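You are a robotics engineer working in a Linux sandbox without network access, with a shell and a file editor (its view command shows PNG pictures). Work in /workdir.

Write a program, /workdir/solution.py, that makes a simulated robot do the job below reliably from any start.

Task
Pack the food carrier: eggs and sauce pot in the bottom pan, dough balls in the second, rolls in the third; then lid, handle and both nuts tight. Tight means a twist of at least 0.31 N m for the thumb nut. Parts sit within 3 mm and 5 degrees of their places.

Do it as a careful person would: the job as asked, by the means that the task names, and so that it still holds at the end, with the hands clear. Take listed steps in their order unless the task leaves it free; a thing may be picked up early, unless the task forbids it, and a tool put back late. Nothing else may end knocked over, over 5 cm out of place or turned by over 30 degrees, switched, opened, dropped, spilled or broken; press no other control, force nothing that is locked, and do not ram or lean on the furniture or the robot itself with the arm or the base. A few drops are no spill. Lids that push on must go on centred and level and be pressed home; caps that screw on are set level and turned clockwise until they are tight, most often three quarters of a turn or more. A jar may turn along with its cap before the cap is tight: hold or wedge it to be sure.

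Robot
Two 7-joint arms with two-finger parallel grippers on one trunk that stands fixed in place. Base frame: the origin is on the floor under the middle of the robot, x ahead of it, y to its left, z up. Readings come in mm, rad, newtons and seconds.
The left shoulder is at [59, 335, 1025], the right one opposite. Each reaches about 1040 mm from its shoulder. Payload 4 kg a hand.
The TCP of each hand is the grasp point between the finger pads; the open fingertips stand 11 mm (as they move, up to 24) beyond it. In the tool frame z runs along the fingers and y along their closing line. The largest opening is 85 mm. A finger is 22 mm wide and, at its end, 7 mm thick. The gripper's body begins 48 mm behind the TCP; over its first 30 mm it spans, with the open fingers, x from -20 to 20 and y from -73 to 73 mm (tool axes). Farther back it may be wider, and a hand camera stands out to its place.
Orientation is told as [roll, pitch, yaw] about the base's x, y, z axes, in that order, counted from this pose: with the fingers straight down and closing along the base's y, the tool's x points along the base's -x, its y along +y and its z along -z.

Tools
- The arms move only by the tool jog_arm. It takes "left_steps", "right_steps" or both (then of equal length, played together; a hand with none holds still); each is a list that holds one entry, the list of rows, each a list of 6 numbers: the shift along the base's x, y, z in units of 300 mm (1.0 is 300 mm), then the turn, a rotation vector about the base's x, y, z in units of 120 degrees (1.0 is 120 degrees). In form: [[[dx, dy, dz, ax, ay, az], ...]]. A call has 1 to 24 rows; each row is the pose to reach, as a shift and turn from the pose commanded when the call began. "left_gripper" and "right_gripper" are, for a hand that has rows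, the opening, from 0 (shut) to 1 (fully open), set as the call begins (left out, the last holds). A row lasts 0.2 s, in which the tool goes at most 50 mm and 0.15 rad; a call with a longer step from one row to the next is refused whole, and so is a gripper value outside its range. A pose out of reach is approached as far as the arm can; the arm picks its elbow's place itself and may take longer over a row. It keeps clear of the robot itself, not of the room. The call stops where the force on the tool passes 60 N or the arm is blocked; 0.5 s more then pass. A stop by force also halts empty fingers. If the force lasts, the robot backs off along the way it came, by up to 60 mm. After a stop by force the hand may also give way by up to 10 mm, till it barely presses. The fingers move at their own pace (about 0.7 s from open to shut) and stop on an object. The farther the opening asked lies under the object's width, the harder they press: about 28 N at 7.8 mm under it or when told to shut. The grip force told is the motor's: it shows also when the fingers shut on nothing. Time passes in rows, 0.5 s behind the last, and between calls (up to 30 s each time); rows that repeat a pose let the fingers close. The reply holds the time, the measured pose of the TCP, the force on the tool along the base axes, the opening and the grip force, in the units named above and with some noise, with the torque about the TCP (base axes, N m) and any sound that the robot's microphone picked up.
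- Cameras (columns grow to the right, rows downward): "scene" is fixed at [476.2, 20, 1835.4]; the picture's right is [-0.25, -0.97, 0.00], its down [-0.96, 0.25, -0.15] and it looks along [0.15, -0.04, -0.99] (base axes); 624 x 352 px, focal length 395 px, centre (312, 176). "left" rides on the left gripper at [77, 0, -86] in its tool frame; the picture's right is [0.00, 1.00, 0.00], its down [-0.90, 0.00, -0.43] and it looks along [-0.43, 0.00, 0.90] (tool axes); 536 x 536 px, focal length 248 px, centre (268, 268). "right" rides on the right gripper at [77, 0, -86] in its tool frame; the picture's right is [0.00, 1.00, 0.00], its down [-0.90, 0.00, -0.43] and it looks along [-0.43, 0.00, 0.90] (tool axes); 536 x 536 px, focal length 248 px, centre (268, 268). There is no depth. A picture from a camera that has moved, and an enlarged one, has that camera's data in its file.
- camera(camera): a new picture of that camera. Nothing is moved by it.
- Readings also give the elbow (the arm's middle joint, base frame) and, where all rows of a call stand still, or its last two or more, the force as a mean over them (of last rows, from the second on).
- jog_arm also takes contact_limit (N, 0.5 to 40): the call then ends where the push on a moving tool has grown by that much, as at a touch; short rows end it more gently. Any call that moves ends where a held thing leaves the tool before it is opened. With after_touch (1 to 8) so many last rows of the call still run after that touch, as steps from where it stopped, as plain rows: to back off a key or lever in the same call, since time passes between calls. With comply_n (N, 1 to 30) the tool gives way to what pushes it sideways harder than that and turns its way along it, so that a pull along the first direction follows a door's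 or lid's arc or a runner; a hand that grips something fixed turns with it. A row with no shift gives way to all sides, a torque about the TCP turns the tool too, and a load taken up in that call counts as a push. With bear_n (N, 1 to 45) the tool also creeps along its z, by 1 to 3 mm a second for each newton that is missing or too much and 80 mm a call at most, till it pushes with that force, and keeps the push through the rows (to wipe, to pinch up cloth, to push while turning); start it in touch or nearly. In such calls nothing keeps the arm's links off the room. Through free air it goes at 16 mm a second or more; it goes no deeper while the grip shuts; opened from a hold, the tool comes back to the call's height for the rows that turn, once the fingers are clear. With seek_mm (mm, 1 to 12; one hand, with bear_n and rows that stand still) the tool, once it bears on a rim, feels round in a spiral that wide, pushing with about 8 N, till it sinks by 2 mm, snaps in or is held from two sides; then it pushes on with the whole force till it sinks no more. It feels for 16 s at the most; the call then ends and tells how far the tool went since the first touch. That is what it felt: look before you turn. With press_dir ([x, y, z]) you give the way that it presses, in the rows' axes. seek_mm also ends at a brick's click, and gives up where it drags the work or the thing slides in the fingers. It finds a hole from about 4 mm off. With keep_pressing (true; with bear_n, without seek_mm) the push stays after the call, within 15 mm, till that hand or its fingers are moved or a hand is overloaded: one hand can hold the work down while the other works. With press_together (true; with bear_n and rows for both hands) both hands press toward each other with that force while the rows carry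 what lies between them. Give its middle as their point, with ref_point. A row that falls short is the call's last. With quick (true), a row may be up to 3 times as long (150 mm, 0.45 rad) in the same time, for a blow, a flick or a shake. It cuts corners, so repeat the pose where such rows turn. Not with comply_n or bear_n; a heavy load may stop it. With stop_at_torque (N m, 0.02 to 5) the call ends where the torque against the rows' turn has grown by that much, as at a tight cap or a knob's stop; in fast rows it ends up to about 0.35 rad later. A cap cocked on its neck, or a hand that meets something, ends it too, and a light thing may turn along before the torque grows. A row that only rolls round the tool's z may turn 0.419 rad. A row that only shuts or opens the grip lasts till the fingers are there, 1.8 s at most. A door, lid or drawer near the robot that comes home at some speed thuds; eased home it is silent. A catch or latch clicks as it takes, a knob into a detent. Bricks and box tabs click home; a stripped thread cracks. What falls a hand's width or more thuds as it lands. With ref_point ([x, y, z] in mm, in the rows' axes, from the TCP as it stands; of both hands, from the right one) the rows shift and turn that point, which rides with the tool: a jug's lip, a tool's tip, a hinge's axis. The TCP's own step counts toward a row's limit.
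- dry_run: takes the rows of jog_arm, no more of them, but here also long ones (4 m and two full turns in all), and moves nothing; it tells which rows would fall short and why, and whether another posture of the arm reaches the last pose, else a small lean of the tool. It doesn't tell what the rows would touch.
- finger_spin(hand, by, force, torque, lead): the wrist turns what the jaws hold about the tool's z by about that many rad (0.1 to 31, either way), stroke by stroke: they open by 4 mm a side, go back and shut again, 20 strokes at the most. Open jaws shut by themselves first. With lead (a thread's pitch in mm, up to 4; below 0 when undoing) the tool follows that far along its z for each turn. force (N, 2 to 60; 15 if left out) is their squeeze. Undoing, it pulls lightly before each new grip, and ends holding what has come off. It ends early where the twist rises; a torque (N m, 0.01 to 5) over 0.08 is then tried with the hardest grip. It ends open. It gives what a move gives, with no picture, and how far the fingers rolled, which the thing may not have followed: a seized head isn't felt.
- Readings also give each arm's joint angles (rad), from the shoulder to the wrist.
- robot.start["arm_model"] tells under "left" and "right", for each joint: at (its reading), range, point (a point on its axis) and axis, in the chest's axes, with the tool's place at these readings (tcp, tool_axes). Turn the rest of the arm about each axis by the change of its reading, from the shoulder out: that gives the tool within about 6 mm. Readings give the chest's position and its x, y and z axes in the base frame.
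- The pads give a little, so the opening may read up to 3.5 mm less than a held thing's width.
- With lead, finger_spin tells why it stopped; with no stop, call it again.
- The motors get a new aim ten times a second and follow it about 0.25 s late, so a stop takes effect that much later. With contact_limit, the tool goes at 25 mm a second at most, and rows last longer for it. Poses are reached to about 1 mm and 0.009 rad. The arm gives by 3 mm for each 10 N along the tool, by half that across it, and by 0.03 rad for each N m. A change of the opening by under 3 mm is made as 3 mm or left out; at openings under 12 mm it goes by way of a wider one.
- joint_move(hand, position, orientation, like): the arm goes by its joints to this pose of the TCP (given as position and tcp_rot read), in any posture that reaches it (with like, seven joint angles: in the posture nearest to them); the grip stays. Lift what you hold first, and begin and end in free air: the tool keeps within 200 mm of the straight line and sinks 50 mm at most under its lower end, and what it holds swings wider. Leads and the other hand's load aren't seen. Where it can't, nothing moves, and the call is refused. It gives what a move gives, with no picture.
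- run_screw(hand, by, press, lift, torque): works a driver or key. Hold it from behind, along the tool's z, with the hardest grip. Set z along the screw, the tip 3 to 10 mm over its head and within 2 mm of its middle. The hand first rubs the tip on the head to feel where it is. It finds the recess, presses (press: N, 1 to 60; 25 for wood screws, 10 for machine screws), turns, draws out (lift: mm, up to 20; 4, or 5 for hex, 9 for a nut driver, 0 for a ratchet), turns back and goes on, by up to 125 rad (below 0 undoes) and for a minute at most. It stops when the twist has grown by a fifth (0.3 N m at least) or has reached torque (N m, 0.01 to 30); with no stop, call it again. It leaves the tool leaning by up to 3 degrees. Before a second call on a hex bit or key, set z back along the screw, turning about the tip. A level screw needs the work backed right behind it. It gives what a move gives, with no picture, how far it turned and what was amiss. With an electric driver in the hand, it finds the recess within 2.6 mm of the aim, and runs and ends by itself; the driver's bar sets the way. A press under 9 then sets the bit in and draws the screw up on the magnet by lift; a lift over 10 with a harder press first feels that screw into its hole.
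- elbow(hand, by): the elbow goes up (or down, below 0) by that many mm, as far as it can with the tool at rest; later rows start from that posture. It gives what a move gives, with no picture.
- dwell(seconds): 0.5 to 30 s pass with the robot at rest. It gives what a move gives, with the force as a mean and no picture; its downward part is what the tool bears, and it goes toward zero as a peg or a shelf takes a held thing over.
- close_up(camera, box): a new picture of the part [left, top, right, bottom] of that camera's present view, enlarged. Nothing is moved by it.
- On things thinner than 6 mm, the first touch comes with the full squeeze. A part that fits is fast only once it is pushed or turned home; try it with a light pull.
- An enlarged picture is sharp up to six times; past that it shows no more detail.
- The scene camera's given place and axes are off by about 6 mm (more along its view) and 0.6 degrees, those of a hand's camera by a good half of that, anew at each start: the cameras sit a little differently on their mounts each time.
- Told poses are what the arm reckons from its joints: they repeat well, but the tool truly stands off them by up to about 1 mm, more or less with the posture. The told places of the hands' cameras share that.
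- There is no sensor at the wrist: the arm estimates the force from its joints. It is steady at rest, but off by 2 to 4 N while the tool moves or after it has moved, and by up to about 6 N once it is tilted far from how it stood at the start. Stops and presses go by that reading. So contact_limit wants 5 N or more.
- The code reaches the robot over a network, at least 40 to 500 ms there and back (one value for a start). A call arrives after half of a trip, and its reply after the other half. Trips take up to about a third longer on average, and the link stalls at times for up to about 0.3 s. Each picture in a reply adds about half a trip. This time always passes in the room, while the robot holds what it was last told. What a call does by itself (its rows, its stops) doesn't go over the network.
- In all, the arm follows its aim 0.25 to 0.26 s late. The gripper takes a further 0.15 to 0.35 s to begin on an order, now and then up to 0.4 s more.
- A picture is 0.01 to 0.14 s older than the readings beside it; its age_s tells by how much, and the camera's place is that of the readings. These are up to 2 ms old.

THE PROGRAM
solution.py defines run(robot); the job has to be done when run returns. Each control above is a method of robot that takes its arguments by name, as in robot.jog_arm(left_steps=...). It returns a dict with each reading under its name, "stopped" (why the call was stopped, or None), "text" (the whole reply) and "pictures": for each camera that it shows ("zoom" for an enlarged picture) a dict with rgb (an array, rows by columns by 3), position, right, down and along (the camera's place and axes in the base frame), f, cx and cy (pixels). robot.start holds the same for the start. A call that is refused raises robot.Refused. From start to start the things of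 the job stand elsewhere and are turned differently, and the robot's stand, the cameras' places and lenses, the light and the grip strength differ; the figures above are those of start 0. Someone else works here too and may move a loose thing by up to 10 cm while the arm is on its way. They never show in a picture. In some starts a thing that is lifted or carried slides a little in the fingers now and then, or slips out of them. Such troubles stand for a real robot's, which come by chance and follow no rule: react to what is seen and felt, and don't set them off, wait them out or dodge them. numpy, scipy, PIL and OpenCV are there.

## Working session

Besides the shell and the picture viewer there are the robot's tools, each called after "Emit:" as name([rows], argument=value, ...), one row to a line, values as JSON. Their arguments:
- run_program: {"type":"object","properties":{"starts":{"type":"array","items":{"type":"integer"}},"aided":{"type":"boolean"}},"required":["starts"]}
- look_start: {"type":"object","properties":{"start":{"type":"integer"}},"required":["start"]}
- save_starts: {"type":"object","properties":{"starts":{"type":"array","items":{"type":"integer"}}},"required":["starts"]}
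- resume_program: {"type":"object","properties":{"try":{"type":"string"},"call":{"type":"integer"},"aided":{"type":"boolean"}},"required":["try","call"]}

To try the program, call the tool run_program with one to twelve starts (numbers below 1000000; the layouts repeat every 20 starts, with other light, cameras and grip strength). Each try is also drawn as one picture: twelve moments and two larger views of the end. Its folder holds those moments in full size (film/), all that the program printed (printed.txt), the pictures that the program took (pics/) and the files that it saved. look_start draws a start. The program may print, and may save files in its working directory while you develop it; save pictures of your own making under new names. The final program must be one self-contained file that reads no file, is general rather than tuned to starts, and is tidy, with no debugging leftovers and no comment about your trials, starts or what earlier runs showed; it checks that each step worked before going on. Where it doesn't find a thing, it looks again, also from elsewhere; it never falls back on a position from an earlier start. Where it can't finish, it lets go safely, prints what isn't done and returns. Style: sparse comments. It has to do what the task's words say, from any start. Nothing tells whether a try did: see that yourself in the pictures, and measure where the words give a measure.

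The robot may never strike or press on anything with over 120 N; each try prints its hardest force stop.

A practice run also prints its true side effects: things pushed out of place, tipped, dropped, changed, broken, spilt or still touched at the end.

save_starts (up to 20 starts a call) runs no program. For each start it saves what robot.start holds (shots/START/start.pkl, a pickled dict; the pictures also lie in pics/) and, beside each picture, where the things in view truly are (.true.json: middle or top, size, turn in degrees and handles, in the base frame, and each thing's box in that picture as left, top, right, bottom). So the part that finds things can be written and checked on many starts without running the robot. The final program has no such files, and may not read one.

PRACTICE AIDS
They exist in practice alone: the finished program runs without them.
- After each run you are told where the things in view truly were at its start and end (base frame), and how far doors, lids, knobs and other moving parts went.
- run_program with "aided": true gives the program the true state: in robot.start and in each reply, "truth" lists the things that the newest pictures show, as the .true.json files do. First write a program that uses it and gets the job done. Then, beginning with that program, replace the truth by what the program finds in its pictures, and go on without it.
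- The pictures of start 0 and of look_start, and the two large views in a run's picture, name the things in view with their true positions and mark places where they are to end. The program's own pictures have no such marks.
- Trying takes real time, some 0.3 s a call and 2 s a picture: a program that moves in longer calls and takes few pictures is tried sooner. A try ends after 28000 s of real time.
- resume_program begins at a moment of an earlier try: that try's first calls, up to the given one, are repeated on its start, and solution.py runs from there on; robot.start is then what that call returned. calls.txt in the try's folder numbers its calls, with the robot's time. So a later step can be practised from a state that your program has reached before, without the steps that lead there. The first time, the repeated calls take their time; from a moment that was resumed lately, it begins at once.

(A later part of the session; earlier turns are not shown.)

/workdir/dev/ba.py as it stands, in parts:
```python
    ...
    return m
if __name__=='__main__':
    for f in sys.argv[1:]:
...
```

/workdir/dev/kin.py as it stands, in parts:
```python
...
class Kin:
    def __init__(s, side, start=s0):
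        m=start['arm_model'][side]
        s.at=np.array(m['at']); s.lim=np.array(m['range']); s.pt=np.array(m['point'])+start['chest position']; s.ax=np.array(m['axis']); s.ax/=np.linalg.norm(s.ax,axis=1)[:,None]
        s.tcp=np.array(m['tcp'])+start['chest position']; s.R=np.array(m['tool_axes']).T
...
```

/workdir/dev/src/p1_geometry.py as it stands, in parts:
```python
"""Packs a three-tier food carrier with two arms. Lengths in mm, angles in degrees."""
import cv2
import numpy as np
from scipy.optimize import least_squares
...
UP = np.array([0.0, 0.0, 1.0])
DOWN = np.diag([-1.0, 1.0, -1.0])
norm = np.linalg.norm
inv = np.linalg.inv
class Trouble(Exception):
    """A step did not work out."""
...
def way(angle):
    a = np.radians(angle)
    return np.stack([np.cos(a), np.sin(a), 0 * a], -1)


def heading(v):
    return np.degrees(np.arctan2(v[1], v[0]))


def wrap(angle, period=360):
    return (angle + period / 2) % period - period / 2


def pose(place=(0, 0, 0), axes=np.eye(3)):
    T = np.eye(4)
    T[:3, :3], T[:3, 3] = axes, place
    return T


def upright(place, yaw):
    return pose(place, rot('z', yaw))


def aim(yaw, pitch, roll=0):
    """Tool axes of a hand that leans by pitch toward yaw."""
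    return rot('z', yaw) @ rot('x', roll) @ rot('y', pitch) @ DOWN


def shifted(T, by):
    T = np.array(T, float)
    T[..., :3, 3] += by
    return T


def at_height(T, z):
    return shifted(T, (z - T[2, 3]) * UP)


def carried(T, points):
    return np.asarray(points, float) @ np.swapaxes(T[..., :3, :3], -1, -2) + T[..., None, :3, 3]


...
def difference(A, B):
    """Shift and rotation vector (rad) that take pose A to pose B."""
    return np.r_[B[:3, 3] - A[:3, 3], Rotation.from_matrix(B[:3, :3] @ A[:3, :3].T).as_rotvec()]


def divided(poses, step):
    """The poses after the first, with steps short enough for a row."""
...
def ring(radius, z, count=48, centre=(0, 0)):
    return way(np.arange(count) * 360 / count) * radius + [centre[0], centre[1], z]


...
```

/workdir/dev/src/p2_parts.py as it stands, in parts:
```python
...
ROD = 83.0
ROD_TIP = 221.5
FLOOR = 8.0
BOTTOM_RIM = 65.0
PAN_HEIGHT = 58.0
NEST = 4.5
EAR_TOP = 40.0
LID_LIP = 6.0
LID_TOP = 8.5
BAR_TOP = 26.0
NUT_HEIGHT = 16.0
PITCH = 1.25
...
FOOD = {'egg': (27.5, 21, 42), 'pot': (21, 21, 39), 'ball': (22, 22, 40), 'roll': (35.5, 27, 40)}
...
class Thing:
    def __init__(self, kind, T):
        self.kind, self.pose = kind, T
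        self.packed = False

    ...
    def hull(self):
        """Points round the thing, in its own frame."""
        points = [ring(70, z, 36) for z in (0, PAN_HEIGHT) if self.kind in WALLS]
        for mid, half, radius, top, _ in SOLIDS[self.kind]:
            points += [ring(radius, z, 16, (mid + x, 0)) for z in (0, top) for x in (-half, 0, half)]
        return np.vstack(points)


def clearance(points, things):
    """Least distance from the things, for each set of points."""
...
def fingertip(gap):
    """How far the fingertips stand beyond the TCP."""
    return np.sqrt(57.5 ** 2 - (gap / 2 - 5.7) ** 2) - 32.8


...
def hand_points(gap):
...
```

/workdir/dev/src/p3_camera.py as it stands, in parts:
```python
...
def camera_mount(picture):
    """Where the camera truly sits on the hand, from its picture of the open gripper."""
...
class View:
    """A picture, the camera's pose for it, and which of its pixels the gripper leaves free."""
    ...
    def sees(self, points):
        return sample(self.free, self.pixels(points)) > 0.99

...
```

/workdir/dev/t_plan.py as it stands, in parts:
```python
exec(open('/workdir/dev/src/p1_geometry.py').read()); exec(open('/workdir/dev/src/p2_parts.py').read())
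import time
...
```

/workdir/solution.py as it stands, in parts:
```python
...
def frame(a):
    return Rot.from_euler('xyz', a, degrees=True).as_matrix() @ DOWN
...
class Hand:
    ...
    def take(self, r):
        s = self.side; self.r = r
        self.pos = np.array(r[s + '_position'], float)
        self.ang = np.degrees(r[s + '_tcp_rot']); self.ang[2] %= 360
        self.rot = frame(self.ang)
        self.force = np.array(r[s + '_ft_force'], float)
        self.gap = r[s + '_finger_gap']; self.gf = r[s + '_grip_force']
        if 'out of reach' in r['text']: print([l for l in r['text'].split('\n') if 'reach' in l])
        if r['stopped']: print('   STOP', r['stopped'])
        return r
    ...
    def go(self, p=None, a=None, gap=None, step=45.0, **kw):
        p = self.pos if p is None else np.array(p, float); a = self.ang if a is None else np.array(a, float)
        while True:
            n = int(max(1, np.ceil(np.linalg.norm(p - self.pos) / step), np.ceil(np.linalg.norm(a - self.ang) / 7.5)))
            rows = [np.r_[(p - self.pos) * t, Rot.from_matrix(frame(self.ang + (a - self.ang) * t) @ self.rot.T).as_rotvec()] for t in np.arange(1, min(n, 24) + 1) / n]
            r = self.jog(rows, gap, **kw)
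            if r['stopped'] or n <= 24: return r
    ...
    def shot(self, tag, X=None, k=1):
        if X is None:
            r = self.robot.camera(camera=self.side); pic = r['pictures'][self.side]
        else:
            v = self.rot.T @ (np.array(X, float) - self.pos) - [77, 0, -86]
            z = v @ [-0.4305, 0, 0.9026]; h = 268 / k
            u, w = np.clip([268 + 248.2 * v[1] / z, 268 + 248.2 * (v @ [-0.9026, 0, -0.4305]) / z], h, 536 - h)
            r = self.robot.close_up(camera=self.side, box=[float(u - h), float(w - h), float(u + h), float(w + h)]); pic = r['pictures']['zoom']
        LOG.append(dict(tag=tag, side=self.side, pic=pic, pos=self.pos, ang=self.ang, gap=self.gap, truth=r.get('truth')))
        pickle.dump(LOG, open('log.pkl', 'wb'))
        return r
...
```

```bash
cd /workdir/dev/src; cat > p5_hand.py <<'EOF'
# ---------------------------------------------------------------- the hands

WRIST = 309.5
SPAN = 724.0
ARM_POSTURE = [-0.2, 0.8, -0.6, 1.3, 0.5, 1.2, -0.4]
LOOKING_DOWN = 25.5


class Hand:
    def __init__(self, robot, side):
        self.robot, self.side = robot, side
        start = robot.start
        self.shoulder = np.add(start['chest position'], start['arm_model'][side]['point'][1])
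        self.station = pose((540, 0.8 * self.shoulder[1], 1010), aim(180, LOOKING_DOWN))
        self.mount = camera_mount(start['pictures'][side])
        self.load, self.grip, self.asked = None, None, 85.0
        self.offsets = []
        self.read(start)
        self.tool_pose(start['pictures'][side])

    def read(self, reply):
        get = lambda name: reply[f'{self.side}_{name}']
        self.pose = pose(get('position'), Rotation.from_euler('xyz', get('tcp_rot')).as_matrix() @ DOWN)
        self.gap, self.squeeze = get('finger_gap'), get('grip_force')
        self.force, self.moment = np.array(get('ft_force'), float), np.array(get('moment'), float)
        return reply['stopped']

    @property
    def place(self):
        return self.pose[:3, 3]

    @property
    def held(self):
        """The pose of the load."""
        return self.pose @ inv(self.grip)

    def tool_pose(self, picture):
        """The tool's pose at a picture, less the steady offset of the camera's told place."""
        T = pose(picture['position'], np.array([picture[k] for k in ('right', 'down', 'along')]).T) @ inv(CAMERA)
        self.offsets.append(T[:3, 3] - self.place)
        return shifted(T, -np.median(self.offsets, 0))

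    def look(self, at=None, zoom=1):
        if at is None:
            picture = self.robot.camera(camera=self.side)['pictures'][self.side]
        else:
            local = carried(inv(self.pose @ self.mount), [at])[0]
            half = MIDDLE / zoom
            u, v = np.clip(MIDDLE + FOCAL * local[:2] / local[2], half, 2 * MIDDLE - half)
            box = [float(x) for x in (u - half, v - half, u + half, v + half)]
            picture = self.robot.close_up(camera=self.side, box=box)['pictures']['zoom']
        return View(picture, self.tool_pose(picture), self.mount, self.gap)

    def reaches(self, T, spare=0.0):
        wrist = T[..., :3, 3] - WRIST * T[..., :3, 2]
        return (norm(wrist - self.shoulder, axis=-1) < SPAN - spare) & (T[..., 0, 1] ** 2 < 2) & (T[..., 1, 1] < 0.1)

    def bearing(self, place):
        """The heading from a place to this arm's shoulder."""
        return heading(self.shoulder - place) % 360

    def points(self, gap=None):
        """Points on the hand and what it holds, in the tool frame."""
        points = hand_points(self.gap if gap is None else gap)
        return np.vstack([points, carried(inv(self.grip), self.load.hull())]) if self.load else points

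    def unfold(self):
        """Turns the hand round, so that its camera faces the work."""
        T = pose(self.station[:3, 3], aim(180, 5))
        self.read(self.robot.joint_move(hand=self.side, position=T[:3, 3].tolist(), like=ARM_POSTURE,
                                        orientation=Rotation.from_matrix(T[:3, :3] @ DOWN).as_euler('xyz').tolist()))

    def jog(self, rows, gap=None, **options):
        scale = np.repeat([300, np.radians(120)], 3)
        options[f'{self.side}_steps'] = [(np.array(rows) / scale).tolist()]
        if gap is not None:
            self.asked = gap
            options[f'{self.side}_gripper'] = float(np.clip(gap / 85, 0, 1))
        return self.read(self.robot.jog_arm(**options))

    def set_gap(self, gap):
        self.jog([np.zeros(6)], gap)

    def holds(self):
        if self.asked > 20:
            return self.gap > self.asked + 0.7 or self.squeeze > 1.2
        return self.gap > 2

    def follow(self, path, gap=None, step=45.0, rest=0, **options):
        """Moves through the poses. Returns False where a touch ended the move."""
        for _ in range(12):
            todo = divided([self.pose] + list(path), step)
            rows = [difference(self.pose, T) for T in (todo + todo[-1:] * rest)[:24]]
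            stop = self.jog(rows, gap, **options)
            gap = None
            if self.load and not self.holds():
                raise Trouble(f'the {self.load.kind} slipped out')
            if stop and 'held thing' not in stop:
                return False
            if not stop and len(todo) <= 24:
                return True
            nearest = np.argmin([norm(difference(self.pose, T) * [1, 1, 1, 100, 100, 100]) for T in todo])
            path = todo[min(nearest + 1, len(todo) - 1):]
        return False

    def move(self, *path, **options):
        if not self.follow(path, **options):
            raise Trouble(f'the {self.side} hand met something')

    def settle(self, T, within=0.3):
        for _ in range(3):
            self.move(T, rest=1)
            d = difference(self.pose, T)
            if norm(d[:3]) < within and norm(d[3:]) < within / 80:
                break

    def lower(self, by, limit=6.0, step=5.0):
        """Goes straight down. Returns False where it touched something first."""
        return self.follow([shifted(self.pose, -by * UP)], step=step, contact_limit=limit)

    def rise(self, by, step=20.0):
        self.move(shifted(self.pose, by * UP), step=step)

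    def swing(self, axis, angle, sink=0.0):
        """Turns the hand about an upright axis."""
        count = int(np.ceil(abs(angle) / 7.6))
        start = shifted(self.pose, -axis)
        self.jog([difference(start, upright(-sink * k * UP, angle * k) @ start)
                  for k in np.arange(1, count + 1) / count] + [difference(start, upright(-sink * UP, angle) @ start)])


EOF
sed -i 's/ & (T\[..., 0, 1\] \*\* 2 < 2)//' p5_hand.py
cat > p6_job.py <<'EOF'
# ---------------------------------------------------------------- grips

KIT = {'carrier': 1, 'pan': 2, 'lid': 1, 'handle': 1, 'nut': 2, 'egg': 2, 'pot': 1, 'ball': 3, 'roll': 2}
MENU = [('pot', 'egg', 'egg'), ('ball', 'ball', 'ball'), ('roll', 'roll')]

# Openings to reach round a thing, to hold it and to let it go.
GAPS = {'egg': (62, 36, 47), 'pot': (62, 36, 47), 'ball': (64, 36, 46), 'roll': (85, 59.5, 72),
        'pan': (24, 0, 24), 'lid': (45, 0, 45), 'handle': (30, 0, 30), 'nut': (44, 0, 38)}
# Turns that leave a thing the same to the fingers.
SYMMETRY = {'egg': 180, 'pot': 15, 'ball': 15, 'roll': 180, 'pan': 180, 'lid': 15, 'handle': 180, 'nut': 30}
# The hand's heading to the food's length, width, height of the pinch, its place on the pads, drop.
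PINCH = {'egg': (0, 42, 21, (3, 6), 4), 'pot': (0, 42, 29, (3, 7), 1),
         'ball': (0, 40, 19, (3, 6), 8), 'roll': (90, 62, 17, (1, 6), 10)}
STROKE = 75.0


def food_grip(kind, pitch):
    """A grip is the tool's pose in the frame of the thing."""
    yaw, width, height, (aside, deep), _ = PINCH[kind]
    axes = aim(yaw, pitch)
    return pose(height * UP + axes @ [aside, 0, deep - fingertip(width)], axes)


def pan_grip(angle, yaw, pitch):
    return pose(69 * way(angle) + 4 * way(yaw) + (PAN_HEIGHT + 4) * UP, aim(yaw, pitch))


def lid_grip(yaw, pitch):
    return pose(22 * UP, aim(yaw, pitch)) @ pose(-15 * UP)


def handle_grip(yaw, pitch, roll):
    return pose(63 * UP, aim(yaw, pitch, roll)) @ pose(-12 * UP)


def nut_grip(yaw):
    return pose(7.5 * UP - 3 * way(yaw), aim(yaw, 30)) @ pose(-fingertip(29) * UP)


def rim_height(tier):
    return BOTTOM_RIM + tier * (PAN_HEIGHT - NEST)


def floor_height(tier):
    return rim_height(tier) - PAN_HEIGHT + 2 if tier else FLOOR


LID_SEAT = rim_height(2) - LID_LIP
HANDLE_SEAT = LID_SEAT + LID_TOP
NUT_SEAT = HANDLE_SEAT + BAR_TOP


# ---------------------------------------------------------------- the job

class Job:
    def __init__(self, robot):
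        self.hands = [Hand(robot, side) for side in ('left', 'right')]
        self.things = []
        self.level = None
        self.todo = ['eggs and sauce pot', 'second pan', 'dough balls', 'third pan', 'rolls', 'lid', 'handle', 'nuts']

    # ------------------------------------------------------------ what is where

    def all(self, kind, packed=None):
        return [t for t in self.things if t.kind == kind and packed in (None, t.packed)]

    @property
    def carrier(self):
        return self.all('carrier')[0]

    @property
    def tier(self):
        return len(self.all('pan', packed=True))

    def on_carrier(self, x=0.0, y=0.0, z=0.0, yaw=0.0):
        return self.carrier.pose @ upright((x, y, z), yaw)

    def carrier_is_at(self, T):
        """Takes a new pose of the carrier, and with it of all that is packed."""
        change = T @ inv(self.carrier.pose)
        for thing in self.things:
            if thing.packed:
                thing.pose = change @ thing.pose

    def note(self, view):
        """Brings the loose things up to date with a picture."""
        loose = [t for t in self.things if not t.packed]
        found = find_things(view, self.level, [t for t in self.things if t.packed])
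        for thing in loose:
            same = [f for f in found if f.kind == thing.kind and norm((f.place - thing.place)[:2]) < 20]
            if same:
                thing.pose, thing.lost = same[0].pose, False
                found.remove(same[0])
            elif in_plain_view(view, thing, self.things):
                thing.lost = True
        for new in found:
            lost = [t for t in loose if t.kind == new.kind and t.lost]
            if lost:
                thing = min(lost, key=lambda t: norm(t.place - new.place))
                thing.pose, thing.lost = new.pose, False
            elif len(self.all(new.kind)) < KIT[new.kind]:
                new.packed = new.kind == 'carrier'
                self.things.append(new)

    def missing(self):
        return [kind for kind in KIT if sum(not t.lost for t in self.all(kind)) < KIT[kind]]

    def survey(self):
        """Looks over the table until every part is found."""
        for hand in self.hands:
            self.travel(hand, hand.station, 85)
        views = [hand.look() for hand in self.hands]
        if self.level is None:
            self.level = find_level(views)
        for view in views:
            self.note(view)
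        for x, y in ((40, -150), (90, 60), (-90, 0), (20, 130)):
            for hand in self.hands:
                if self.missing():
                    self.travel(hand, shifted(hand.station, (x, y * np.sign(hand.shoulder[1]), 0)))
                    self.note(hand.look())
                    self.travel(hand, hand.station)

    def nearest_hand(self, place):
        return min(self.hands, key=lambda hand: norm(hand.shoulder - place))

    # ------------------------------------------------------------ getting about

    def room(self, hand, poses, gap=None, but=None):
        """How far the hand and its load stay from everything else at these poses."""
        others = [t for t in self.things if t is not hand.load and t is not but]
        return clearance(carried(np.asarray(poses), hand.points(gap)), others)

    def travel(self, hand, goal, gap=None):
        """Goes up, across and down by the shortest clear way."""
        widest = max(hand.gap, gap or 0)
        front = np.zeros(3)
        if self.all('carrier'):
            front = self.carrier.pose[:3, 1] * -150 * np.sign(self.carrier.pose[0, 1])
        routes = []
        for z in np.arange(min(hand.place[2], goal[2, 3]), 1110, 25):
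            a, b = (at_height(T, max(z, T[2, 3])) for T in (hand.pose, goal))
            for via in ([], [shifted(a, front)], [shifted(b, front)], [shifted(a, front), shifted(b, front)]):
                route = [hand.pose, a, *via, b, goal]
                routes.append((sum(norm(p[:3, 3] - q[:3, 3]) for p, q in zip(route, route[1:])), route))
        best, chosen = 1.0, None
        for _, route in sorted(routes, key=lambda r: r[0]):
            poses = np.array(route[1:2] + divided(route[1:-1], 12))
            if hand.reaches(poses, -6).all():
                room = self.room(hand, poses, widest).min()
                if room > best:
                    best, chosen = room, route
                if room > 12:
                    break
        if chosen is None:
            raise Trouble(f'no clear way for the {hand.side} hand')
        hand.move(*chosen[1:], gap=gap, step=30 if hand.load else 45, rest=1)

    def view_from_above(self, hand, place, height, back=30):
        """Brings the camera about that high over a place."""
        options = []
        for up, more, turn in product((0, 30, 60, 100, 150), range(0, 200, 20), (0, -20, 20)):
            yaw = np.clip(hand.bearing(place), 130, 230) + turn
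            camera = place + (height + up) * UP + (back + more) * way(yaw)
            axes = aim(yaw, LOOKING_DOWN)
            options.append((up + more + abs(turn), pose(camera - axes @ CAMERA[:3, 3], axes)))
        for _, T in sorted(options, key=lambda o: o[0]):
            if hand.reaches(T, 3) and self.room(hand, [T])[0] > 13:
                return self.travel(hand, T)
        raise Trouble('no place to look from')

    def make_way(self, hand):
        for other in self.hands:
            if other is not hand and norm(other.place - other.station[:3, 3]) > 10:
                self.travel(other, other.station)

    # ------------------------------------------------------------ picking up

    def choose_grip(self, hand, thing, plans):
        """The first plan (goal, grip) that also suits the thing where it lies."""
        gap = GAPS[thing.kind][0]
        options = []
        for rank, (goal, grip) in enumerate(plans):
            poses = np.array([thing.pose @ upright((0, 0, 0), turn) @ grip
                              for turn in range(0, 360, SYMMETRY[thing.kind])])
            poses = poses[hand.reaches(poses) & hand.reaches(shifted(poses, 60 * UP))]
            if len(poses):
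                off = abs(wrap(heading(poses[:, :3, 1].T) - 90 - hand.bearing(thing.place)))
                room = self.room(hand, poses, gap, but=thing)
                options += zip(np.minimum(room, 7) - 0.01 * off - 0.15 * rank, room, poses, repeat(goal), repeat(grip))
        options = [o for o in options if o[1] > 0]
        if not options:
            raise Trouble(f'no way to take the {thing.kind}')
        return max(options, key=lambda o: o[0])[2:]

    def pick(self, hand, thing, plans):
        """Takes the thing, looking at it again on the way down. Returns the goal that goes with the grip."""
        wide, shut, _ = GAPS[thing.kind]
        for _ in range(6):
            if thing.lost:
                self.view_from_above(hand, thing.place, 330)
                self.note(hand.look())
            if thing.lost:
                raise Trouble(f'the {thing.kind} is gone')
            T = self.choose_grip(hand, thing, plans)[0]
            lowest = carried(T, hand_points(wide))[:, 2].min()
            self.travel(hand, shifted(T, max(self.level + 85 - lowest, 45) * UP), wide)
            was = thing.place
            self.note(hand.look())
            if thing.lost or norm(thing.place - was) > 12:
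                continue
            T, goal, grip = self.choose_grip(hand, thing, plans)
            self.travel(hand, shifted(T, (thing.place[2] + thing.height + 8 - lowest) * UP))
            again = refit(thing, hand.look())
            if again is None:
                thing.lost = True
                continue
            T = again @ inv(thing.pose) @ T
            thing.pose = again
            hand.move(at_height(T, hand.place[2]))
            if hand.lower(hand.place[2] - T[2, 3], limit=5):
                hand.set_gap(shut)
                if hand.holds():
                    hand.load, hand.grip = thing, grip
                    hand.rise(30, step=10)
                    return goal
                hand.set_gap(wide)
            hand.rise(60)
        raise Trouble(f'could not take the {thing.kind}')

    def let_go(self, hand, packed=True):
        thing, hand.load = hand.load, None
        thing.pose, thing.packed = hand.held, packed
        hand.set_gap(GAPS[thing.kind][2])
        return thing

    def next_loose(self, kind):
        if not any(not t.lost for t in self.all(kind, packed=False)):
            self.survey()
        loose = [t for t in self.all(kind, packed=False) if not t.lost]
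        if not loose:
            raise Trouble(f'no {kind} to be seen')
        return min(loose, key=lambda t: norm(t.place - self.carrier.place))

    # ------------------------------------------------------------ food

    def look_into_pan(self, hand):
        """Finds the carrier again, and the food in its top pan."""
        floor = floor_height(self.tier)
        self.view_from_above(hand, self.on_carrier(z=floor)[:3, 3], 230)
        view = hand.look()
        self.carrier_is_at(find_carrier(view, self.carrier, self.tier))
        view = hand.look(self.on_carrier(z=floor + 30)[:3, 3], 2)
        found = find_packed_food(view, self.on_carrier(z=floor), MENU[self.tier])
        for kind in set(MENU[self.tier]):
            here = [f for f in found if f.kind == kind]
            for thing in sorted(self.all(kind), key=lambda t: (not t.packed, not t.lost)):
                if here:
                    thing.pose, thing.packed, thing.lost = here.pop().pose, True, False
                elif thing.packed:
                    thing.packed, thing.lost = False, True

    def food_plans(self, hand, food, pitches=(18, 22, 26, 30)):
        """Places in the top pan with room for the food and the fingers, the best first."""
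        kind, tier = food.kind, self.tier
        turn, *_, drop = PINCH[kind]
        count = sum(len(self.all(k, packed=True)) for k in set(MENU[tier]))
        middle = self.on_carrier(z=floor_height(tier))[:3, 3]
        rim = self.carrier.place[2] + rim_height(tier)
        bearing = hand.bearing(middle)
        wish = way(bearing + (0, -107, 93)[count] * np.sign(bearing - 180))
        enough = 3 if count < len(MENU[tier]) - 1 else 20
        spots = np.array([(x, y, 0) for x, y in product(range(-45, 46, 3), repeat=2) if np.hypot(x, y) < 47])
        packed = [t for t in self.things if t.packed and t.place[2] + t.height > middle[2] + 10]
        points = hand_points(GAPS[kind][2])
        points = points[points[:, 2] > -180]

        def inside(points):
            gaps = 68 - norm((points - middle)[..., :2], axis=-1)
            return np.minimum(np.where(points[..., 2] < rim, gaps, 99).min(1), clearance(points, packed))

        plans = []
        for yaw in bearing + np.arange(-50, 51, 10):
            goals = shifted(np.tile(upright(middle + drop * UP, yaw - turn), (len(spots), 1, 1)), spots)
            for_food = inside(carried(goals, np.vstack([ring(1, 20, 24), 20 * UP]) * [*FOOD[kind][:2], 1] - drop * UP))
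            for pitch in pitches:
                grip = food_grip(kind, pitch)
                ok = (for_food > -2) & hand.reaches(shifted(goals @ grip, (rim + 8 - goals[0, 2, 3]) * UP))
                if ok.any():
                    room = np.minimum(inside(carried(goals[ok] @ grip, points)), for_food[ok] + 1)
                    score = np.minimum(room, enough) + 0.1 * spots[ok] @ wish - 0.01 * pitch - 99 * (room < -1)
                    plans.append((score.max(), goals[ok][score.argmax()], grip))
        plans = sorted([p for p in plans if p[0] > -50], key=lambda p: -p[0])
        if not plans:
            raise Trouble(f'no room for the {kind}')
        return [p[1:] for p in plans if p[0] > plans[0][0] - 2.5][:10]

    def pack(self, kind, count):
        if len(self.all(kind, packed=True)) >= count:
            return
        food = self.next_loose(kind)
        hand = self.nearest_hand(food.place)
        self.make_way(hand)
        goal = inv(self.carrier.pose) @ self.pick(hand, food, self.food_plans(hand, food))
        above = at_height(goal, rim_height(self.tier) + 14)
        self.travel(hand, self.carrier.pose @ above @ hand.grip)
        self.carrier_is_at(find_carrier(hand.look(), self.carrier, self.tier))
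        hand.settle(self.carrier.pose @ above @ hand.grip, 0.6)
        hand.lower(above[2, 3] - goal[2, 3], limit=5)
        if hand.held[2, 3] > self.carrier.place[2] + goal[2, 3] + 8:
            raise Trouble(f'the {kind} did not go into the pan')
        self.let_go(hand)
        hand.rise(above[2, 3] - goal[2, 3], step=10)
        self.look_into_pan(hand)
        if len(self.all(kind, packed=True)) < count:
            raise Trouble(f'the {kind} is not in the pan')

    # ------------------------------------------------------------ pans, lid and handle

    def measure_carrier(self, hand):
        self.make_way(hand)
        self.view_from_above(hand, self.on_carrier(z=ROD_TIP)[:3, 3], 140, back=20)
        self.carrier_is_at(find_carrier(hand.look(), self.carrier, self.tier))
        views = [hand.look(self.on_carrier(x, 0, ROD_TIP)[:3, 3], 4) for x in (-ROD, ROD)]
        self.carrier_is_at(find_rods(views, self.carrier))

    def usable(self, hand, goal, grips, kind, hover):
        """The plans whose grips the arm reaches from the hover down to the goal."""
        grips = [g for g in grips if hand.reaches(goal @ g) and hand.reaches(shifted(goal @ g, hover * UP))]
        points = hand_points(GAPS[kind][2])
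        return [(goal, g) for g in grips if clearance(carried(goal @ g, points), [self.carrier]) > 5]

    def line_up(self, hand, target):
        """Brings the load to a pose, measuring how it sits in the fingers."""
        for _ in range(4):
            hand.settle(target @ hand.grip)
            seen = fit_held(hand, self.carrier)
            hand.grip = inv(seen) @ hand.pose
            d = difference(seen, target)
            if norm(d[:3]) < 0.5 and norm(d[3:]) < 0.006:
                break

    def thread_on(self, hand, seat, hole_top):
        """Slides the load down both rods to its seat."""
        hover = ROD_TIP - hole_top + 12
        self.travel(hand, self.on_carrier(z=hover + 8) @ hand.grip)
        for x, y in ((0, 0), (0, 1.3), (0, -1.3), (1.3, 0), (-1.3, 0)):
            self.line_up(hand, self.on_carrier(x, y, hover))
            if hand.lower(20, limit=5, step=2):
                seen = fit_held(hand, self.carrier)
                if norm(difference(seen, hand.held)[3:]) < 0.03:
                    break
            hand.move(self.on_carrier(x, y, hover + 4) @ hand.grip, step=5)
        else:
            raise Trouble(f'the {hand.load.kind} does not go on the rods')
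        hand.lower(hand.held[2, 3] - self.on_carrier(z=seat - 4)[2, 3], limit=8, step=6)

    def check_seat(self, hand, thing, seat):
        self.view_from_above(hand, self.on_carrier(z=seat + thing.height)[:3, 3], 170)
        view = hand.look()
        self.carrier_is_at(find_carrier(view, self.carrier, self.tier))
        off = seat_error(view, thing, self.on_carrier(z=seat))
        if off > 2.5:
            raise Trouble(f'the {thing.kind} sits {off:.0f} mm off its place')
        thing.pose = self.on_carrier(z=seat)

    def stack_pan(self, tier):
        pan = self.next_loose('pan')
        hand = self.nearest_hand(pan.place)
        self.measure_carrier(hand)
        seat = rim_height(tier) - PAN_HEIGHT
        bearing = hand.bearing(self.carrier.place) - self.carrier.yaw
        grips = [pan_grip(bearing + side * off, bearing + side * (off - 90), pitch)
                 for pitch, off, side in product((26, 32), (47, 57, 37, 27, 67), (1, -1))]
        self.pick(hand, pan, self.usable(hand, self.on_carrier(z=seat), grips, 'pan', ROD_TIP - EAR_TOP + 20 - seat))
        self.thread_on(hand, seat, EAR_TOP)
        self.let_go(hand)
        hand.rise(35, step=10)
        self.check_seat(hand, pan, seat)

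    def put_lid(self):
        lid = self.next_loose('lid')
        hand = self.nearest_hand(lid.place)
        self.measure_carrier(hand)
        bearing = hand.bearing(self.carrier.place) - self.carrier.yaw
        grips = [lid_grip(bearing + turn, pitch) for pitch, turn in product((28, 33), (0, -15, 15))]
        self.pick(hand, lid, self.usable(hand, self.on_carrier(z=LID_SEAT), grips, 'lid', 30))
        self.travel(hand, self.on_carrier(z=LID_SEAT + 25) @ hand.grip)
        self.line_up(hand, self.on_carrier(z=LID_SEAT + 11))
        hand.lower(16, limit=10, step=2)
        self.let_go(hand)
        hand.rise(35, step=10)
        self.check_seat(hand, lid, LID_SEAT)

    def put_handle(self):
        handle = self.next_loose('handle')
        hand = self.nearest_hand(handle.place)
        self.measure_carrier(hand)
        grips = [handle_grip(yaw, pitch, roll) for pitch, roll, yaw in product((6, 12), (-25, 25), (0, 180))]
        hover = ROD_TIP - BAR_TOP + 20 - HANDLE_SEAT
        self.pick(hand, handle, self.usable(hand, self.on_carrier(z=HANDLE_SEAT), grips, 'handle', hover))
        self.thread_on(hand, HANDLE_SEAT, BAR_TOP - 2)
        self.let_go(hand)
        hand.rise(35, step=10)
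        self.check_seat(hand, handle, HANDLE_SEAT)

    # ------------------------------------------------------------ nuts

    def rod_of(self, hand):
        return ROD * np.sign(self.carrier.pose[1, 0] * hand.shoulder[1])

    def nut_of(self, hand):
        rod = self.on_carrier(self.rod_of(hand))[:3, 3]
        return next((t for t in self.all('nut', packed=True) if norm((t.place - rod)[:2]) < 30), None)

    def start_nut(self, hand):
        """Fetches a nut and sets it on this hand's rod."""
        self.measure_carrier(hand)
        x = self.rod_of(hand)
        tip = self.on_carrier(x, 0, ROD_TIP)[:3, 3]
        nut = min([self.next_loose('nut')] + [t for t in self.all('nut', packed=False) if not t.lost],
                  key=lambda t: norm(t.place - hand.shoulder))
        yaw = hand.bearing(tip) + STROKE / 2
        self.pick(hand, nut, [(upright(tip, yaw), nut_grip(0))])
        self.travel(hand, upright(tip + 20 * UP, yaw) @ hand.grip)
        for _ in range(3):
            self.line_up(hand, upright(tip + 5 * UP, yaw))
            hand.lower(5 + NUT_HEIGHT + 3, limit=5, step=2)
            if hand.held[2, 3] < tip[2] - 10:
                nut.pose, nut.packed = hand.held, True
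                hand.load = None
                return
        raise Trouble('the nut does not go on its rod')

    def nut_hold(self, hand, nut, lead):
        """The grip on two flats of the nut whose heading is nearest to lead past the shoulder's."""
        yaw = hand.bearing(nut.place) + lead
        return upright(nut.place, yaw + wrap(nut.yaw - yaw, 30)) @ nut_grip(0)

    def take_nut(self, hand, lead):
        nut = self.nut_of(hand)
        hand.set_gap(GAPS['nut'][2])
        T = self.nut_hold(hand, nut, lead)
        turn = wrap(heading(T[:3, 1]) - heading(hand.pose[:3, 1]))
        start = shifted(hand.pose, -nut.place)
        hand.move(*[upright(nut.place, turn * k / 10) @ start for k in range(1, 10) if abs(turn) > 8], T, rest=1)
        hand.set_gap(0)
        if not 25 < hand.gap < 33:
            raise Trouble('the fingers missed the nut')

    def stroke(self, hand):
        """Turns the nut on by one stroke. Returns whether it stayed put."""
        nut = self.nut_of(hand)
        self.take_nut(hand, STROKE / 2)
        lowest = self.on_carrier(z=NUT_SEAT)[2, 3]
        sink = np.clip(nut.place[2] - lowest, 0, PITCH * STROKE / 360)
        hand.swing(nut.place, -STROKE, sink)
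        seen = fit_nut(hand.look(nut.place + NUT_HEIGHT * UP, 3), nut)
        stuck = abs(wrap(heading(seen[:3, 0]) - nut.yaw, 30)) < 4
        nut.pose = at_height(seen, nut.place[2] - sink * (not stuck))
        return stuck

    def leave_nut(self, hand):
        hand.set_gap(GAPS['nut'][2])
        hand.rise(60, step=15)

    def run_nut_down(self, hand):
        if self.nut_of(hand) is None:
            self.start_nut(hand)
        nut = self.nut_of(hand)
        while nut.place[2] > self.on_carrier(z=NUT_SEAT + 0.4)[2, 3]:
            if self.stroke(hand):
                break
        self.leave_nut(hand)

    def tighten(self):
        """Each hand in turn holds the carrier by its nut while the other tightens."""
        apart = [-STROKE / 2, STROKE / 2]
        for hand, lead in zip(self.hands, apart):
            nut = self.nut_of(hand)
            self.travel(hand, shifted(self.nut_hold(hand, nut, lead), 45 * UP), GAPS['nut'][2])
            nut.pose = at_height(fit_nut(hand.look(nut.place + NUT_HEIGHT * UP, 3), nut), nut.place[2])
            T = self.nut_hold(hand, nut, lead)
            hand.move(at_height(T, hand.place[2]))
            if not hand.lower(hand.place[2] - T[2, 3]):
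                raise Trouble('the fingers landed on the nut')
            hand.set_gap(0)
        stuck = 0
        for turn in range(30):
            hand, lead = self.hands[turn % 2], apart[turn % 2]
            stuck = stuck + 1 if self.stroke(hand) else 0
            if stuck == 4:
                break
            if lead > 0:
                self.take_nut(hand, lead)
        else:
            raise Trouble('the nuts do not come tight')
        for hand in self.hands:
            self.leave_nut(hand)

    # ------------------------------------------------------------ the whole

    def put_down(self, hand):
        """Sets the load back where it was taken."""
        thing = hand.load
        self.travel(hand, shifted(thing.pose @ hand.grip, 40 * UP))
        hand.lower(42)
        self.let_go(hand, packed=False)
        hand.rise(60)

    def recover(self):
        for hand in self.hands:
            hand.jog([np.zeros(6)])
            if hand.load and hand.holds():
                self.put_down(hand)
            elif hand.load:
                hand.load.lost, hand.load = True, None
            elif hand.asked < 20:
                hand.set_gap(hand.gap + 10)
        self.survey()

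    def attempt(self, step, *args):
        for tries_left in range(3, -1, -1):
            try:
                return step(*args)
            except Trouble as trouble:
                print(f'{self.todo[0]}: {trouble}')
                self.recover()
                if not tries_left:
                    raise

    def work(self):
        for hand in self.hands:
            hand.unfold()
        self.survey()
        for tier, foods in enumerate(MENU):
            if tier:
                self.attempt(self.stack_pan, tier)
                self.todo.pop(0)
            for i, kind in enumerate(foods):
                self.attempt(self.pack, kind, foods[:i + 1].count(kind))
            self.todo.pop(0)
        for step in (self.put_lid, self.put_handle):
            self.attempt(step)
            self.todo.pop(0)
        for hand in self.hands:
            self.attempt(self.run_nut_down, hand)
        self.attempt(self.tighten)
        self.todo.pop(0)
        for hand in self.hands:
            self.travel(hand, hand.station)


def run(robot):
    job = Job(robot)
    try:
        job.work()
    except Trouble as trouble:
        print(f'Stopped: {trouble}')
    print('Not done: ' + ', '.join(job.todo) if job.todo else 'The carrier is packed.')
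EOF
cat > t4_truth.py <<'EOF'
NAMES = {'stacking pan': 'pan', 'boiled egg': 'egg', 'sauce pot': 'pot', 'dough ball': 'ball', 'knotted roll': 'roll',
         'carrier lid': 'lid', 'carrier handle': 'handle', 'thumb nut': 'nut', 'bottom pan': 'carrier'}
HALF = {'pan': 29, 'egg': 20.5, 'pot': 19.3, 'ball': 17, 'roll': 20, 'lid': 14, 'handle': 34.7, 'nut': 8, 'carrier': 110.8}


def truths(view):
    out = []
    for t in view.truth:
        if t['name'] in NAMES:
            k = NAMES[t['name']]
            th = Thing(k, upright(np.array(t['centre'], float) - HALF[k] * UP, t['yaw']))
            if not any(o.kind == k and norm(o.place - th.place) < 2 for o in out):
                out.append(th)
    return out


def like(T, to, period):
    return upright(T[:3, 3], heading(to[:3, 0]) + wrap(heading(T[:3, 0]) - heading(to[:3, 0]), period))


def find_level(views):
    return 728.0


def in_plain_view(view, thing, things):
    return view.sees(thing.place[None] + thing.height * UP)[0] and norm(view.place - thing.place) < 420


def find_things(view, level, packed):
    out = [t for t in truths(view) if t.place[2] < level + 15]
    if packed:
        c = [t for t in packed if t.kind == 'carrier'][0]
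        out = [t for t in out if t.kind != 'carrier' and norm((t.place - c.place)[:2]) > 68]
    for t in out:
        if abs(t.place[2] - level) < 4:
            t.pose = at_height(t.pose, level)
    return out


def refit(thing, view):
    for t in find_things(view, 728, []):
        if t.kind == thing.kind and norm(t.place - thing.place) < 8:
            return like(t.pose, thing.pose, 180 if SYMMETRY[t.kind] == 180 else 30 if t.kind == 'nut' else 0.01)


def find_carrier(view, carrier, tier):
    for t in truths(view):
        if t.kind == 'carrier':
            return like(at_height(t.pose, 728), carrier.pose, 180)
    return carrier.pose


def find_rods(views, carrier):
    return find_carrier(views[-1], carrier, 0)


def find_packed_food(view, floor, kinds):
    out = [t for t in truths(view) if t.kind in kinds and norm((t.place - floor[:3, 3])[:2]) < 68]
    for t in out:
        t.pose = at_height(t.pose, floor[2, 3]) if abs(t.place[2] - floor[2, 3]) < 6 else t.pose
    return out


def fit_held(hand, carrier):
    kind = hand.load.kind
    if kind == 'nut':
        view = hand.look(hand.held[:3, 3] + 16 * UP, 3)
    else:
        if kind != 'lid':
            holes = carried(hand.held, [(x, 0, 40 if kind == 'pan' else 26) for x in (-ROD, ROD)])
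            hand.look(holes[np.argmax(carried(inv(hand.pose), holes)[:, 0])], 3)
        view = hand.look()
    c = [t for t in truths(view) if t.kind == kind]
    if not c:
        return hand.held
    t = min(c, key=lambda t: norm(t.place - hand.held[:3, 3]))
    T = like(t.pose, hand.held, 180 if SYMMETRY[kind] == 180 else 30 if kind == 'nut' else 0.01)
    d = difference(hand.held, T)
    d[3:5] = 0
    d = np.sign(d) * np.maximum(abs(d) - [.4, .4, .5, 0, 0, 0.007], 0)
    return pose(hand.held[:3, 3] + d[:3], Rotation.from_rotvec(d[3:]).as_matrix() @ hand.held[:3, :3])


def seat_error(view, thing, seat):
    return min([norm(t.place - seat[:3, 3]) for t in truths(view) if t.kind == thing.kind] + [9])


def fit_nut(view, nut):
    t = min([t for t in truths(view) if t.kind == 'nut'], key=lambda t: norm(t.place - nut.place))
    return like(t.pose, nut.pose, 30)


EOF
cat > d_log.py <<'EOF'


# ---------------------------------------------------------------- development log
import pickle, sys, time, traceback
np.set_printoptions(suppress=True, linewidth=220, precision=1)
LOG, TRACE = [], open('trace.txt', 'w')
STATE = dict(calls=0, truth=None, reply=None, job=None)


def trace(*a):
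    print(*a, file=TRACE, flush=True)


def callers():
    f, out = sys._getframe(2), []
    while f and f.f_code.co_name not in ('run', 'work', '_run'):
        if f.f_code.co_name not in ('attempt', '<listcomp>', 'jog', 'follow', 'move', 'call', '_look'):
            out.append(f.f_code.co_name)
        f = f.f_back
    return '/'.join(out[::-1])


class Spy:
    def __init__(self, robot):
        self._r, self.start, self.Refused = robot, robot.start, robot.Refused
        self.seen = {}

    def __getattr__(self, name):
        def call(**kw):
            r = getattr(self._r, name)(**kw)
            STATE['calls'] += 1
            STATE['reply'] = r
            side = kw.get('hand') or kw.get('camera') or ('left' if 'left_steps' in kw else 'right')
            extra = [l for l in r['text'].split('\n') if any(w in l for w in ('reach', 'sound', 'heard', 'thud', 'click', 'crack'))]
            if name in ('camera', 'close_up'):
                T = r.get('truth')
                STATE['truth'] = (T if isinstance(T, list) else T['things']) if T is not None else None
                trace(STATE['calls'], r.get('time_s'), name, side, callers())
            else:
                trace(STATE['calls'], r['time_s'], name[:3], side[0], callers(), len(kw.get(side + '_steps', [[]])[0]), 'p', r[side + '_position'],
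                      np.degrees(r[side + '_tcp_rot']), 'F', r[side + '_ft_force'], 'M', r[side + '_moment'], 'gap', r[side + '_finger_gap'], r[side + '_grip_force'],
                      'q', np.round(r[side + '_joint angles'], 1).tolist(), 'STOP ' + r['stopped'][:90] if r['stopped'] else '', extra or '')
            return r
        return call


_plain_look = Hand.look


def _look(self, at=None, zoom=1):
    view = _plain_look(self, at, zoom)
    view.truth, view.n = STATE['truth'], STATE['calls']
    job = STATE['job']
    LOG.append(dict(n=STATE['calls'], tag=callers(), side=self.side, zoom=at is not None, pose=view.pose, mount=self.mount, f=view.f, middle=view.middle,
                    gap=self.gap, truth=view.truth, load=self.load and self.load.kind, grip=self.grip, tool=self.pose, level=job.level,
                    things=[(t.kind, t.pose.copy(), t.packed, t.lost) for t in job.things]))
    if len(LOG) % 20 == 0:
        pickle.dump(LOG, open('log.pkl', 'wb'))
    return view


Hand.look = _look
_plain_init = Job.__init__


def _init(self, robot):
    STATE['job'] = self
    _plain_init(self, robot)


Job.__init__ = _init
_run = run


def run(robot):
    try:
        _run(Spy(robot))
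    except Exception:
        print(traceback.format_exc()[-900:])
    print('calls', STATE['calls'], 'time', STATE['reply'].get('time_s'), 'cpu', round(time.process_time()))
    pickle.dump(LOG, open('log.pkl', 'wb'))
EOF
python3 - <<'EOF'
import re
s=open('p1_geometry.py').read()
s=s.replace('import cv2\n','from itertools import product, repeat\n\nimport cv2\n')
open('p1_geometry.py','w').write(s)
s=open('p2_parts.py').read()
s=s.replace("self.packed = False","self.packed = self.lost = False")
open('p2_parts.py','w').write(s)
EOF
cat > ../build.sh <<'EOF'
#!/bin/bash
# usage: build.sh truth|dev|final
cd /workdir/dev/src
case $1 in
truth) cat p1_*.py p2_*.py p3_*.py t4_truth.py p5_*.py p6_*.py d_log.py;;
dev) cat p1_*.py p2_*.py p3_*.py p4_*.py p5_*.py p6_*.py d_log.py;;
final) cat p1_*.py p2_*.py p3_*.py p4_*.py p5_*.py p6_*.py;;
esac > /workdir/solution.py
python3 -m py_compile /workdir/solution.py && wc -l /workdir/solution.py
EOF
chmod +x ../build.sh; ../build.sh truth
```

```text
1176 /workdir/solution.py
```

```bash
cd /workdir; cat > dev/mock.py <<'EOF'
import sys, pickle, json, os, numpy as np
os.makedirs('/workdir/tmp/mock', exist_ok=True); os.chdir('/workdir/tmp/mock')
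S = {}; exec(compile(open('/workdir/solution.py').read(), 'solution.py', 'exec'), S); globals().update({k: v for k, v in S.items() if not k.startswith('__')})
class Mock:
    class Refused(Exception): pass
    def __init__(s, n=0, moves={}):
        s.start = pickle.load(open(f'/workdir/shots/{n}/start.pkl', 'rb')); s.t = 0
        T = json.load(open(f'/workdir/shots/{n}/pics/000_scene.true.json'))['things']
        s.w = [[t['name'], upright(np.array(t['centre']) - HALF[NAMES[t['name']]] * UP, t['yaw'])] for t in T if t['name'] in NAMES]
        for i, (x, y, a) in moves.items(): s.w[i][1] = upright(s.w[i][1][:3, 3] + [x, y, 0], heading(s.w[i][1][:3, 0]) + a)
        s.p = {h: pose(s.start[h + '_position'], DOWN) for h in ('left', 'right')}; s.gap = {h: 85. for h in s.p}; s.held = {h: None for h in s.p}; s.turned = {}
    def rep(s, stop=None):
        r = dict(stopped=stop, text='', time_s=round(s.t, 1))
        for h, T in s.p.items():
            r.update({h + '_position': T[:3, 3].round(1).tolist(), h + '_tcp_rot': Rotation.from_matrix(T[:3, :3] @ DOWN).as_euler('xyz').tolist(), h + '_ft_force': [0, 0, 0], h + '_moment': [0, 0, 0],
                      h + '_finger_gap': s.gap[h], h + '_grip_force': 4 if s.held[h] else 0, h + '_joint angles': [0]})
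        r['truth'] = [dict(name=n, centre=(T[:3, 3] + HALF[NAMES[n]] * UP).round().tolist(), yaw=round(heading(T[:3, 0]))) for n, T in s.w]
        return r
    def joint_move(s, hand, position, orientation, like): s.p[hand] = pose(position, Rotation.from_euler('xyz', orientation).as_matrix() @ DOWN); return s.rep()
    def dwell(s, seconds): return s.rep()
    def jog_arm(s, **k):
        h = 'left' if 'left_steps' in k else 'right'; rows = np.array(k[h + '_steps'][0]) * np.repeat([300, np.radians(120)], 3); assert len(rows) <= 24
        if h + '_gripper' in k:
            g = k[h + '_gripper'] * 85; s.t += .5
            W = dict(egg=41, pot=41, ball=40, roll=61, pan=4, lid=23.5, handle=14, nut=28)
            if s.held[h] and g > s.gap[h]: s.held[h] = None
            for w in s.w:
                kd = NAMES[w[0]]; d = s.p[h][:3, 3] - w[1][:3, 3]
                if kd in W and g < W[kd] and not s.held[h] and abs(norm(d[:2]) - 69 * (kd == 'pan')) < 20 and 0 < d[2] < (85 if kd in ('pan', 'handle') else 45): s.held[h] = (w, inv(s.p[h]) @ w[1]); g = W[kd]
            s.gap[h] = g
        P0 = s.p[h]; last = np.zeros(6); stop = None
        for r in rows:
            assert norm(r[:3] - last[:3]) <= 50 and (Rotation.from_rotvec(r[3:]) * Rotation.from_rotvec(last[3:]).inv()).magnitude() <= .15, (r, last)
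            last = r; s.t += .2
            s.p[h] = pose(P0[:3, 3] + r[:3], Rotation.from_rotvec(r[3:]).as_matrix() @ P0[:3, :3])
            if s.held[h]:
                w, G = s.held[h]; N = s.p[h] @ G
                if NAMES[w[0]] == 'nut' and 925 < N[2, 3] < 936 and abs(N[0, 3] - 789) < 30:
                    s.turned[id(w)] = s.turned.get(id(w), 0) - wrap(heading(N[:3, 0]) - heading(w[1][:3, 0]))
                    if s.turned[id(w)] > 1600: continue
                if 'contact_limit' in k and NAMES[w[0]] in ('pan', 'lid', 'handle', 'nut'):
                    z = dict(pan=788.5 + 53.5 * sum(NAMES[o[0]] == 'pan' and o is not w and o[1][2, 3] > 780 for o in s.w), lid=894, handle=902.5, nut=934)[NAMES[w[0]]]
                    if N[2, 3] < z and N[2, 3] > 760: s.p[h] = shifted(s.p[h], (z - N[2, 3]) * UP); w[1] = s.p[h] @ G; stop = 'touch'; break
                w[1] = N
        s.t += .7
        return s.rep(stop)
    def pic(s, h, box=None):
        C = s.p[h] @ CAMERA; k = 1 if box is None else 536 / (box[2] - box[0]); o = box or (0, 0)
        return dict(rgb=np.zeros((536, 536, 3), np.uint8), position=C[:3, 3], right=C[:3, 0], down=C[:3, 1], along=C[:3, 2], f=248.2 * k, cx=(268 - o[0]) * k, cy=(268 - o[1]) * k)
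    def camera(s, camera): return dict(s.rep(), pictures={camera: s.pic(camera)})
    def close_up(s, camera, box): return dict(s.rep(), pictures={'zoom': s.pic(camera, box)})
if __name__ == '__main__':
    m = Mock(0, eval(sys.argv[1]) if len(sys.argv) > 1 else {}); S['run'](m)
    if len(sys.argv) < 3:
        for n, T in m.w: print(n, T[:3, 3], round(heading(T[:3, 0])))
EOF
python3 dev/mock.py; tail -5 tmp/mock/trace.txt | cut -c1-200
```

```text
eggs and sauce pot: could not take the pot
eggs and sauce pot: could not take the pot
eggs and sauce pot: could not take the pot
eggs and sauce pot: could not take the pot
Stopped: could not take the pot
Not done: eggs and sauce pot, second pan, dough balls, third pan, rolls, lid, handle, nuts
calls 246 time 279.2 cpu 13
stacking pan [629. 305. 728.] -90
stacking pan [799. 305. 728.] -90
boiled egg [ 594.  -113.   727.5] -88
boiled egg [ 594.  -198.   727.5] -88
sauce pot [ 594.  -280.   727.7] -90
dough ball [ 678. -107.  728.] -84
dough ball [ 678. -182.  728.] -84
dough ball [ 678. -257.  728.] -84
knotted roll [ 674. -345.  728.] -90
knotted roll [ 764. -345.  728.] -90
carrier lid [ 804. -175.  728.] -90
carrier handle [744.  450.  728.3] 0
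thumb nut [614. 140. 728.] -90
thumb nut [614.  75. 728.] -90
bottom pan [789.   40.  728.2] -90
242 274.4 jog r recover 1 p [592.0, -280.0, 832.8] [   0.   18. -180.] F [0, 0, 0] M [0, 0, 0] gap 62.0 0 q [0]  
243 276.4 jog l recover/survey/travel 4 p [540.0, 268.1, 1010.0] [  0.   25.5 180. ] F [0, 0, 0] M [0, 0, 0] gap 85.0 0 q [0]  
244 279.2 jog r recover/survey/travel 8 p [540.0, -267.6, 1010.0] [  0.   25.5 180. ] F [0, 0, 0] M [0, 0, 0] gap 85.0 0 q [0]  
245 279.2 camera left recover/survey/look
246 279.2 camera right recover/survey/look
```

```bash
cd /workdir; head -20 tmp/mock/trace.txt | cut -c1-200; wc -l dev/src/*
```

```text
1 0 joi l unfold 0 p [540.0, 268.1, 1010.0] [  0.   5. 180.] F [0, 0, 0] M [0, 0, 0] gap 85.0 0 q [0]  
2 0 joi r unfold 0 p [540.0, -267.6, 1010.0] [  0.   5. 180.] F [0, 0, 0] M [0, 0, 0] gap 85.0 0 q [0]  
3 2.4 jog l survey/travel 6 p [540.0, 268.1, 1010.0] [  0.   25.5 180. ] F [0, 0, 0] M [0, 0, 0] gap 85.0 0 q [0]  
4 4.8 jog r survey/travel 6 p [540.0, -267.6, 1010.0] [  0.   25.5 180. ] F [0, 0, 0] M [0, 0, 0] gap 85.0 0 q [0]  
5 4.8 camera left survey/look
6 4.8 camera right survey/look
7 7.6 jog r pack/pick/travel 8 p [592.0, -280.0, 834.3] [  0.  18. 180.] F [0, 0, 0] M [0, 0, 0] gap 62.0 0 q [0]  
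8 7.6 camera right pack/pick/look
9 9.1 jog r pack/pick/travel 4 p [592.0, -280.0, 796.3] [   0.   18. -180.] F [0, 0, 0] M [0, 0, 0] gap 62.0 0 q [0]  
10 9.1 camera right pack/pick/look
11 10.0 jog r pack/pick 1 p [592.1, -280.0, 796.3] [  0.  18. 180.] F [0, 0, 0] M [0, 0, 0] gap 62.0 0 q [0]  
12 11.7 jog r pack/pick/lower 5 p [592.1, -280.0, 772.8] [  0.  18. 180.] F [0, 0, 0] M [0, 0, 0] gap 62.0 0 q [0]  
13 13.1 jog r pack/pick/set_gap 1 p [592.1, -280.0, 772.8] [  0.  18. 180.] F [0, 0, 0] M [0, 0, 0] gap 36.0 0 q [0]  
14 14.5 jog r pack/pick/set_gap 1 p [592.1, -280.0, 772.8] [  0.  18. 180.] F [0, 0, 0] M [0, 0, 0] gap 62.0 0 q [0]  
15 15.8 jog r pack/pick/rise 3 p [592.1, -280.0, 832.8] [  0.  18. 180.] F [0, 0, 0] M [0, 0, 0] gap 62.0 0 q [0]  
16 17.8 jog r pack/pick/travel 4 p [592.0, -280.0, 834.3] [   0.   18. -180.] F [0, 0, 0] M [0, 0, 0] gap 62.0 0 q [0]  
17 17.8 camera right pack/pick/look
18 19.3 jog r pack/pick/travel 4 p [592.0, -280.0, 796.3] [  0.  18. 180.] F [0, 0, 0] M [0, 0, 0] gap 62.0 0 q [0]  
19 19.3 camera right pack/pick/look
20 20.2 jog r pack/pick 1 p [592.0, -280.0, 796.3] [   0.   18. -180.] F [0, 0, 0] M [0, 0, 0] gap 62.0 0 q [0]  
   81 dev/src/d_log.py
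   96 dev/src/p1_geometry.py
  106 dev/src/p2_parts.py
  110 dev/src/p3_camera.py
  131 dev/src/p5_hand.py
  560 dev/src/p6_job.py
   92 dev/src/t4_truth.py
 1176 total
```

```bash
cd /workdir; sed -i "s/('pan', 'handle') else 45/('pan', 'handle') else 50/" dev/mock.py; python3 dev/mock.py; tail -5 tmp/mock/trace.txt | cut -c1-200
```

```text
The carrier is packed.
calls 541 time 877.4 cpu 20
stacking pan [789.  40. 842.] -90
stacking pan [789.   40.  788.5] -90
boiled egg [798.   73.  739.5] -123
boiled egg [816.   19.  739.5] 167
sauce pot [755.9  28.  736.7] -73
dough ball [759.   25.  798.6] -78
dough ball [792.   73.  798.5] -33
dough ball [804.   13.  798.5] -88
knotted roll [822.  58. 854.] -63
knotted roll [771.   34.1 853.9] -73
carrier lid [789.1  39.9 894. ] -75
carrier handle [789.1  40.  902.5] -90
thumb nut [789.1 123.1 928.5] 164
thumb nut [789.  -43.1 928.5] 142
bottom pan [789.   40.  728.2] -90
537 868.7 jog l tighten/leave_nut/rise 4 p [784.6, 130.9, 1016.8] [ -0.  30. 119.] F [0, 0, 0] M [0, 0, 0] gap 38.0 0 q [0]  
538 870.1 jog r tighten/leave_nut/set_gap 1 p [780.7, -39.5, 956.8] [  0.  30. 157.] F [0, 0, 0] M [0, 0, 0] gap 38.0 0 q [0]  
539 871.6 jog r tighten/leave_nut/rise 4 p [780.7, -39.5, 1016.8] [  0.  30. 157.] F [0, 0, 0] M [0, 0, 0] gap 38.0 0 q [0]  
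540 874.5 jog l travel 11 p [540.0, 268.1, 1010.0] [   0.    25.5 -180. ] F [0, 0, 0] M [0, 0, 0] gap 38.0 0 q [0]  
541 877.4 jog r travel 11 p [540.0, -267.6, 1010.0] [  0.   25.5 180. ] F [0, 0, 0] M [0, 0, 0] gap 38.0 0 q [0]  
```

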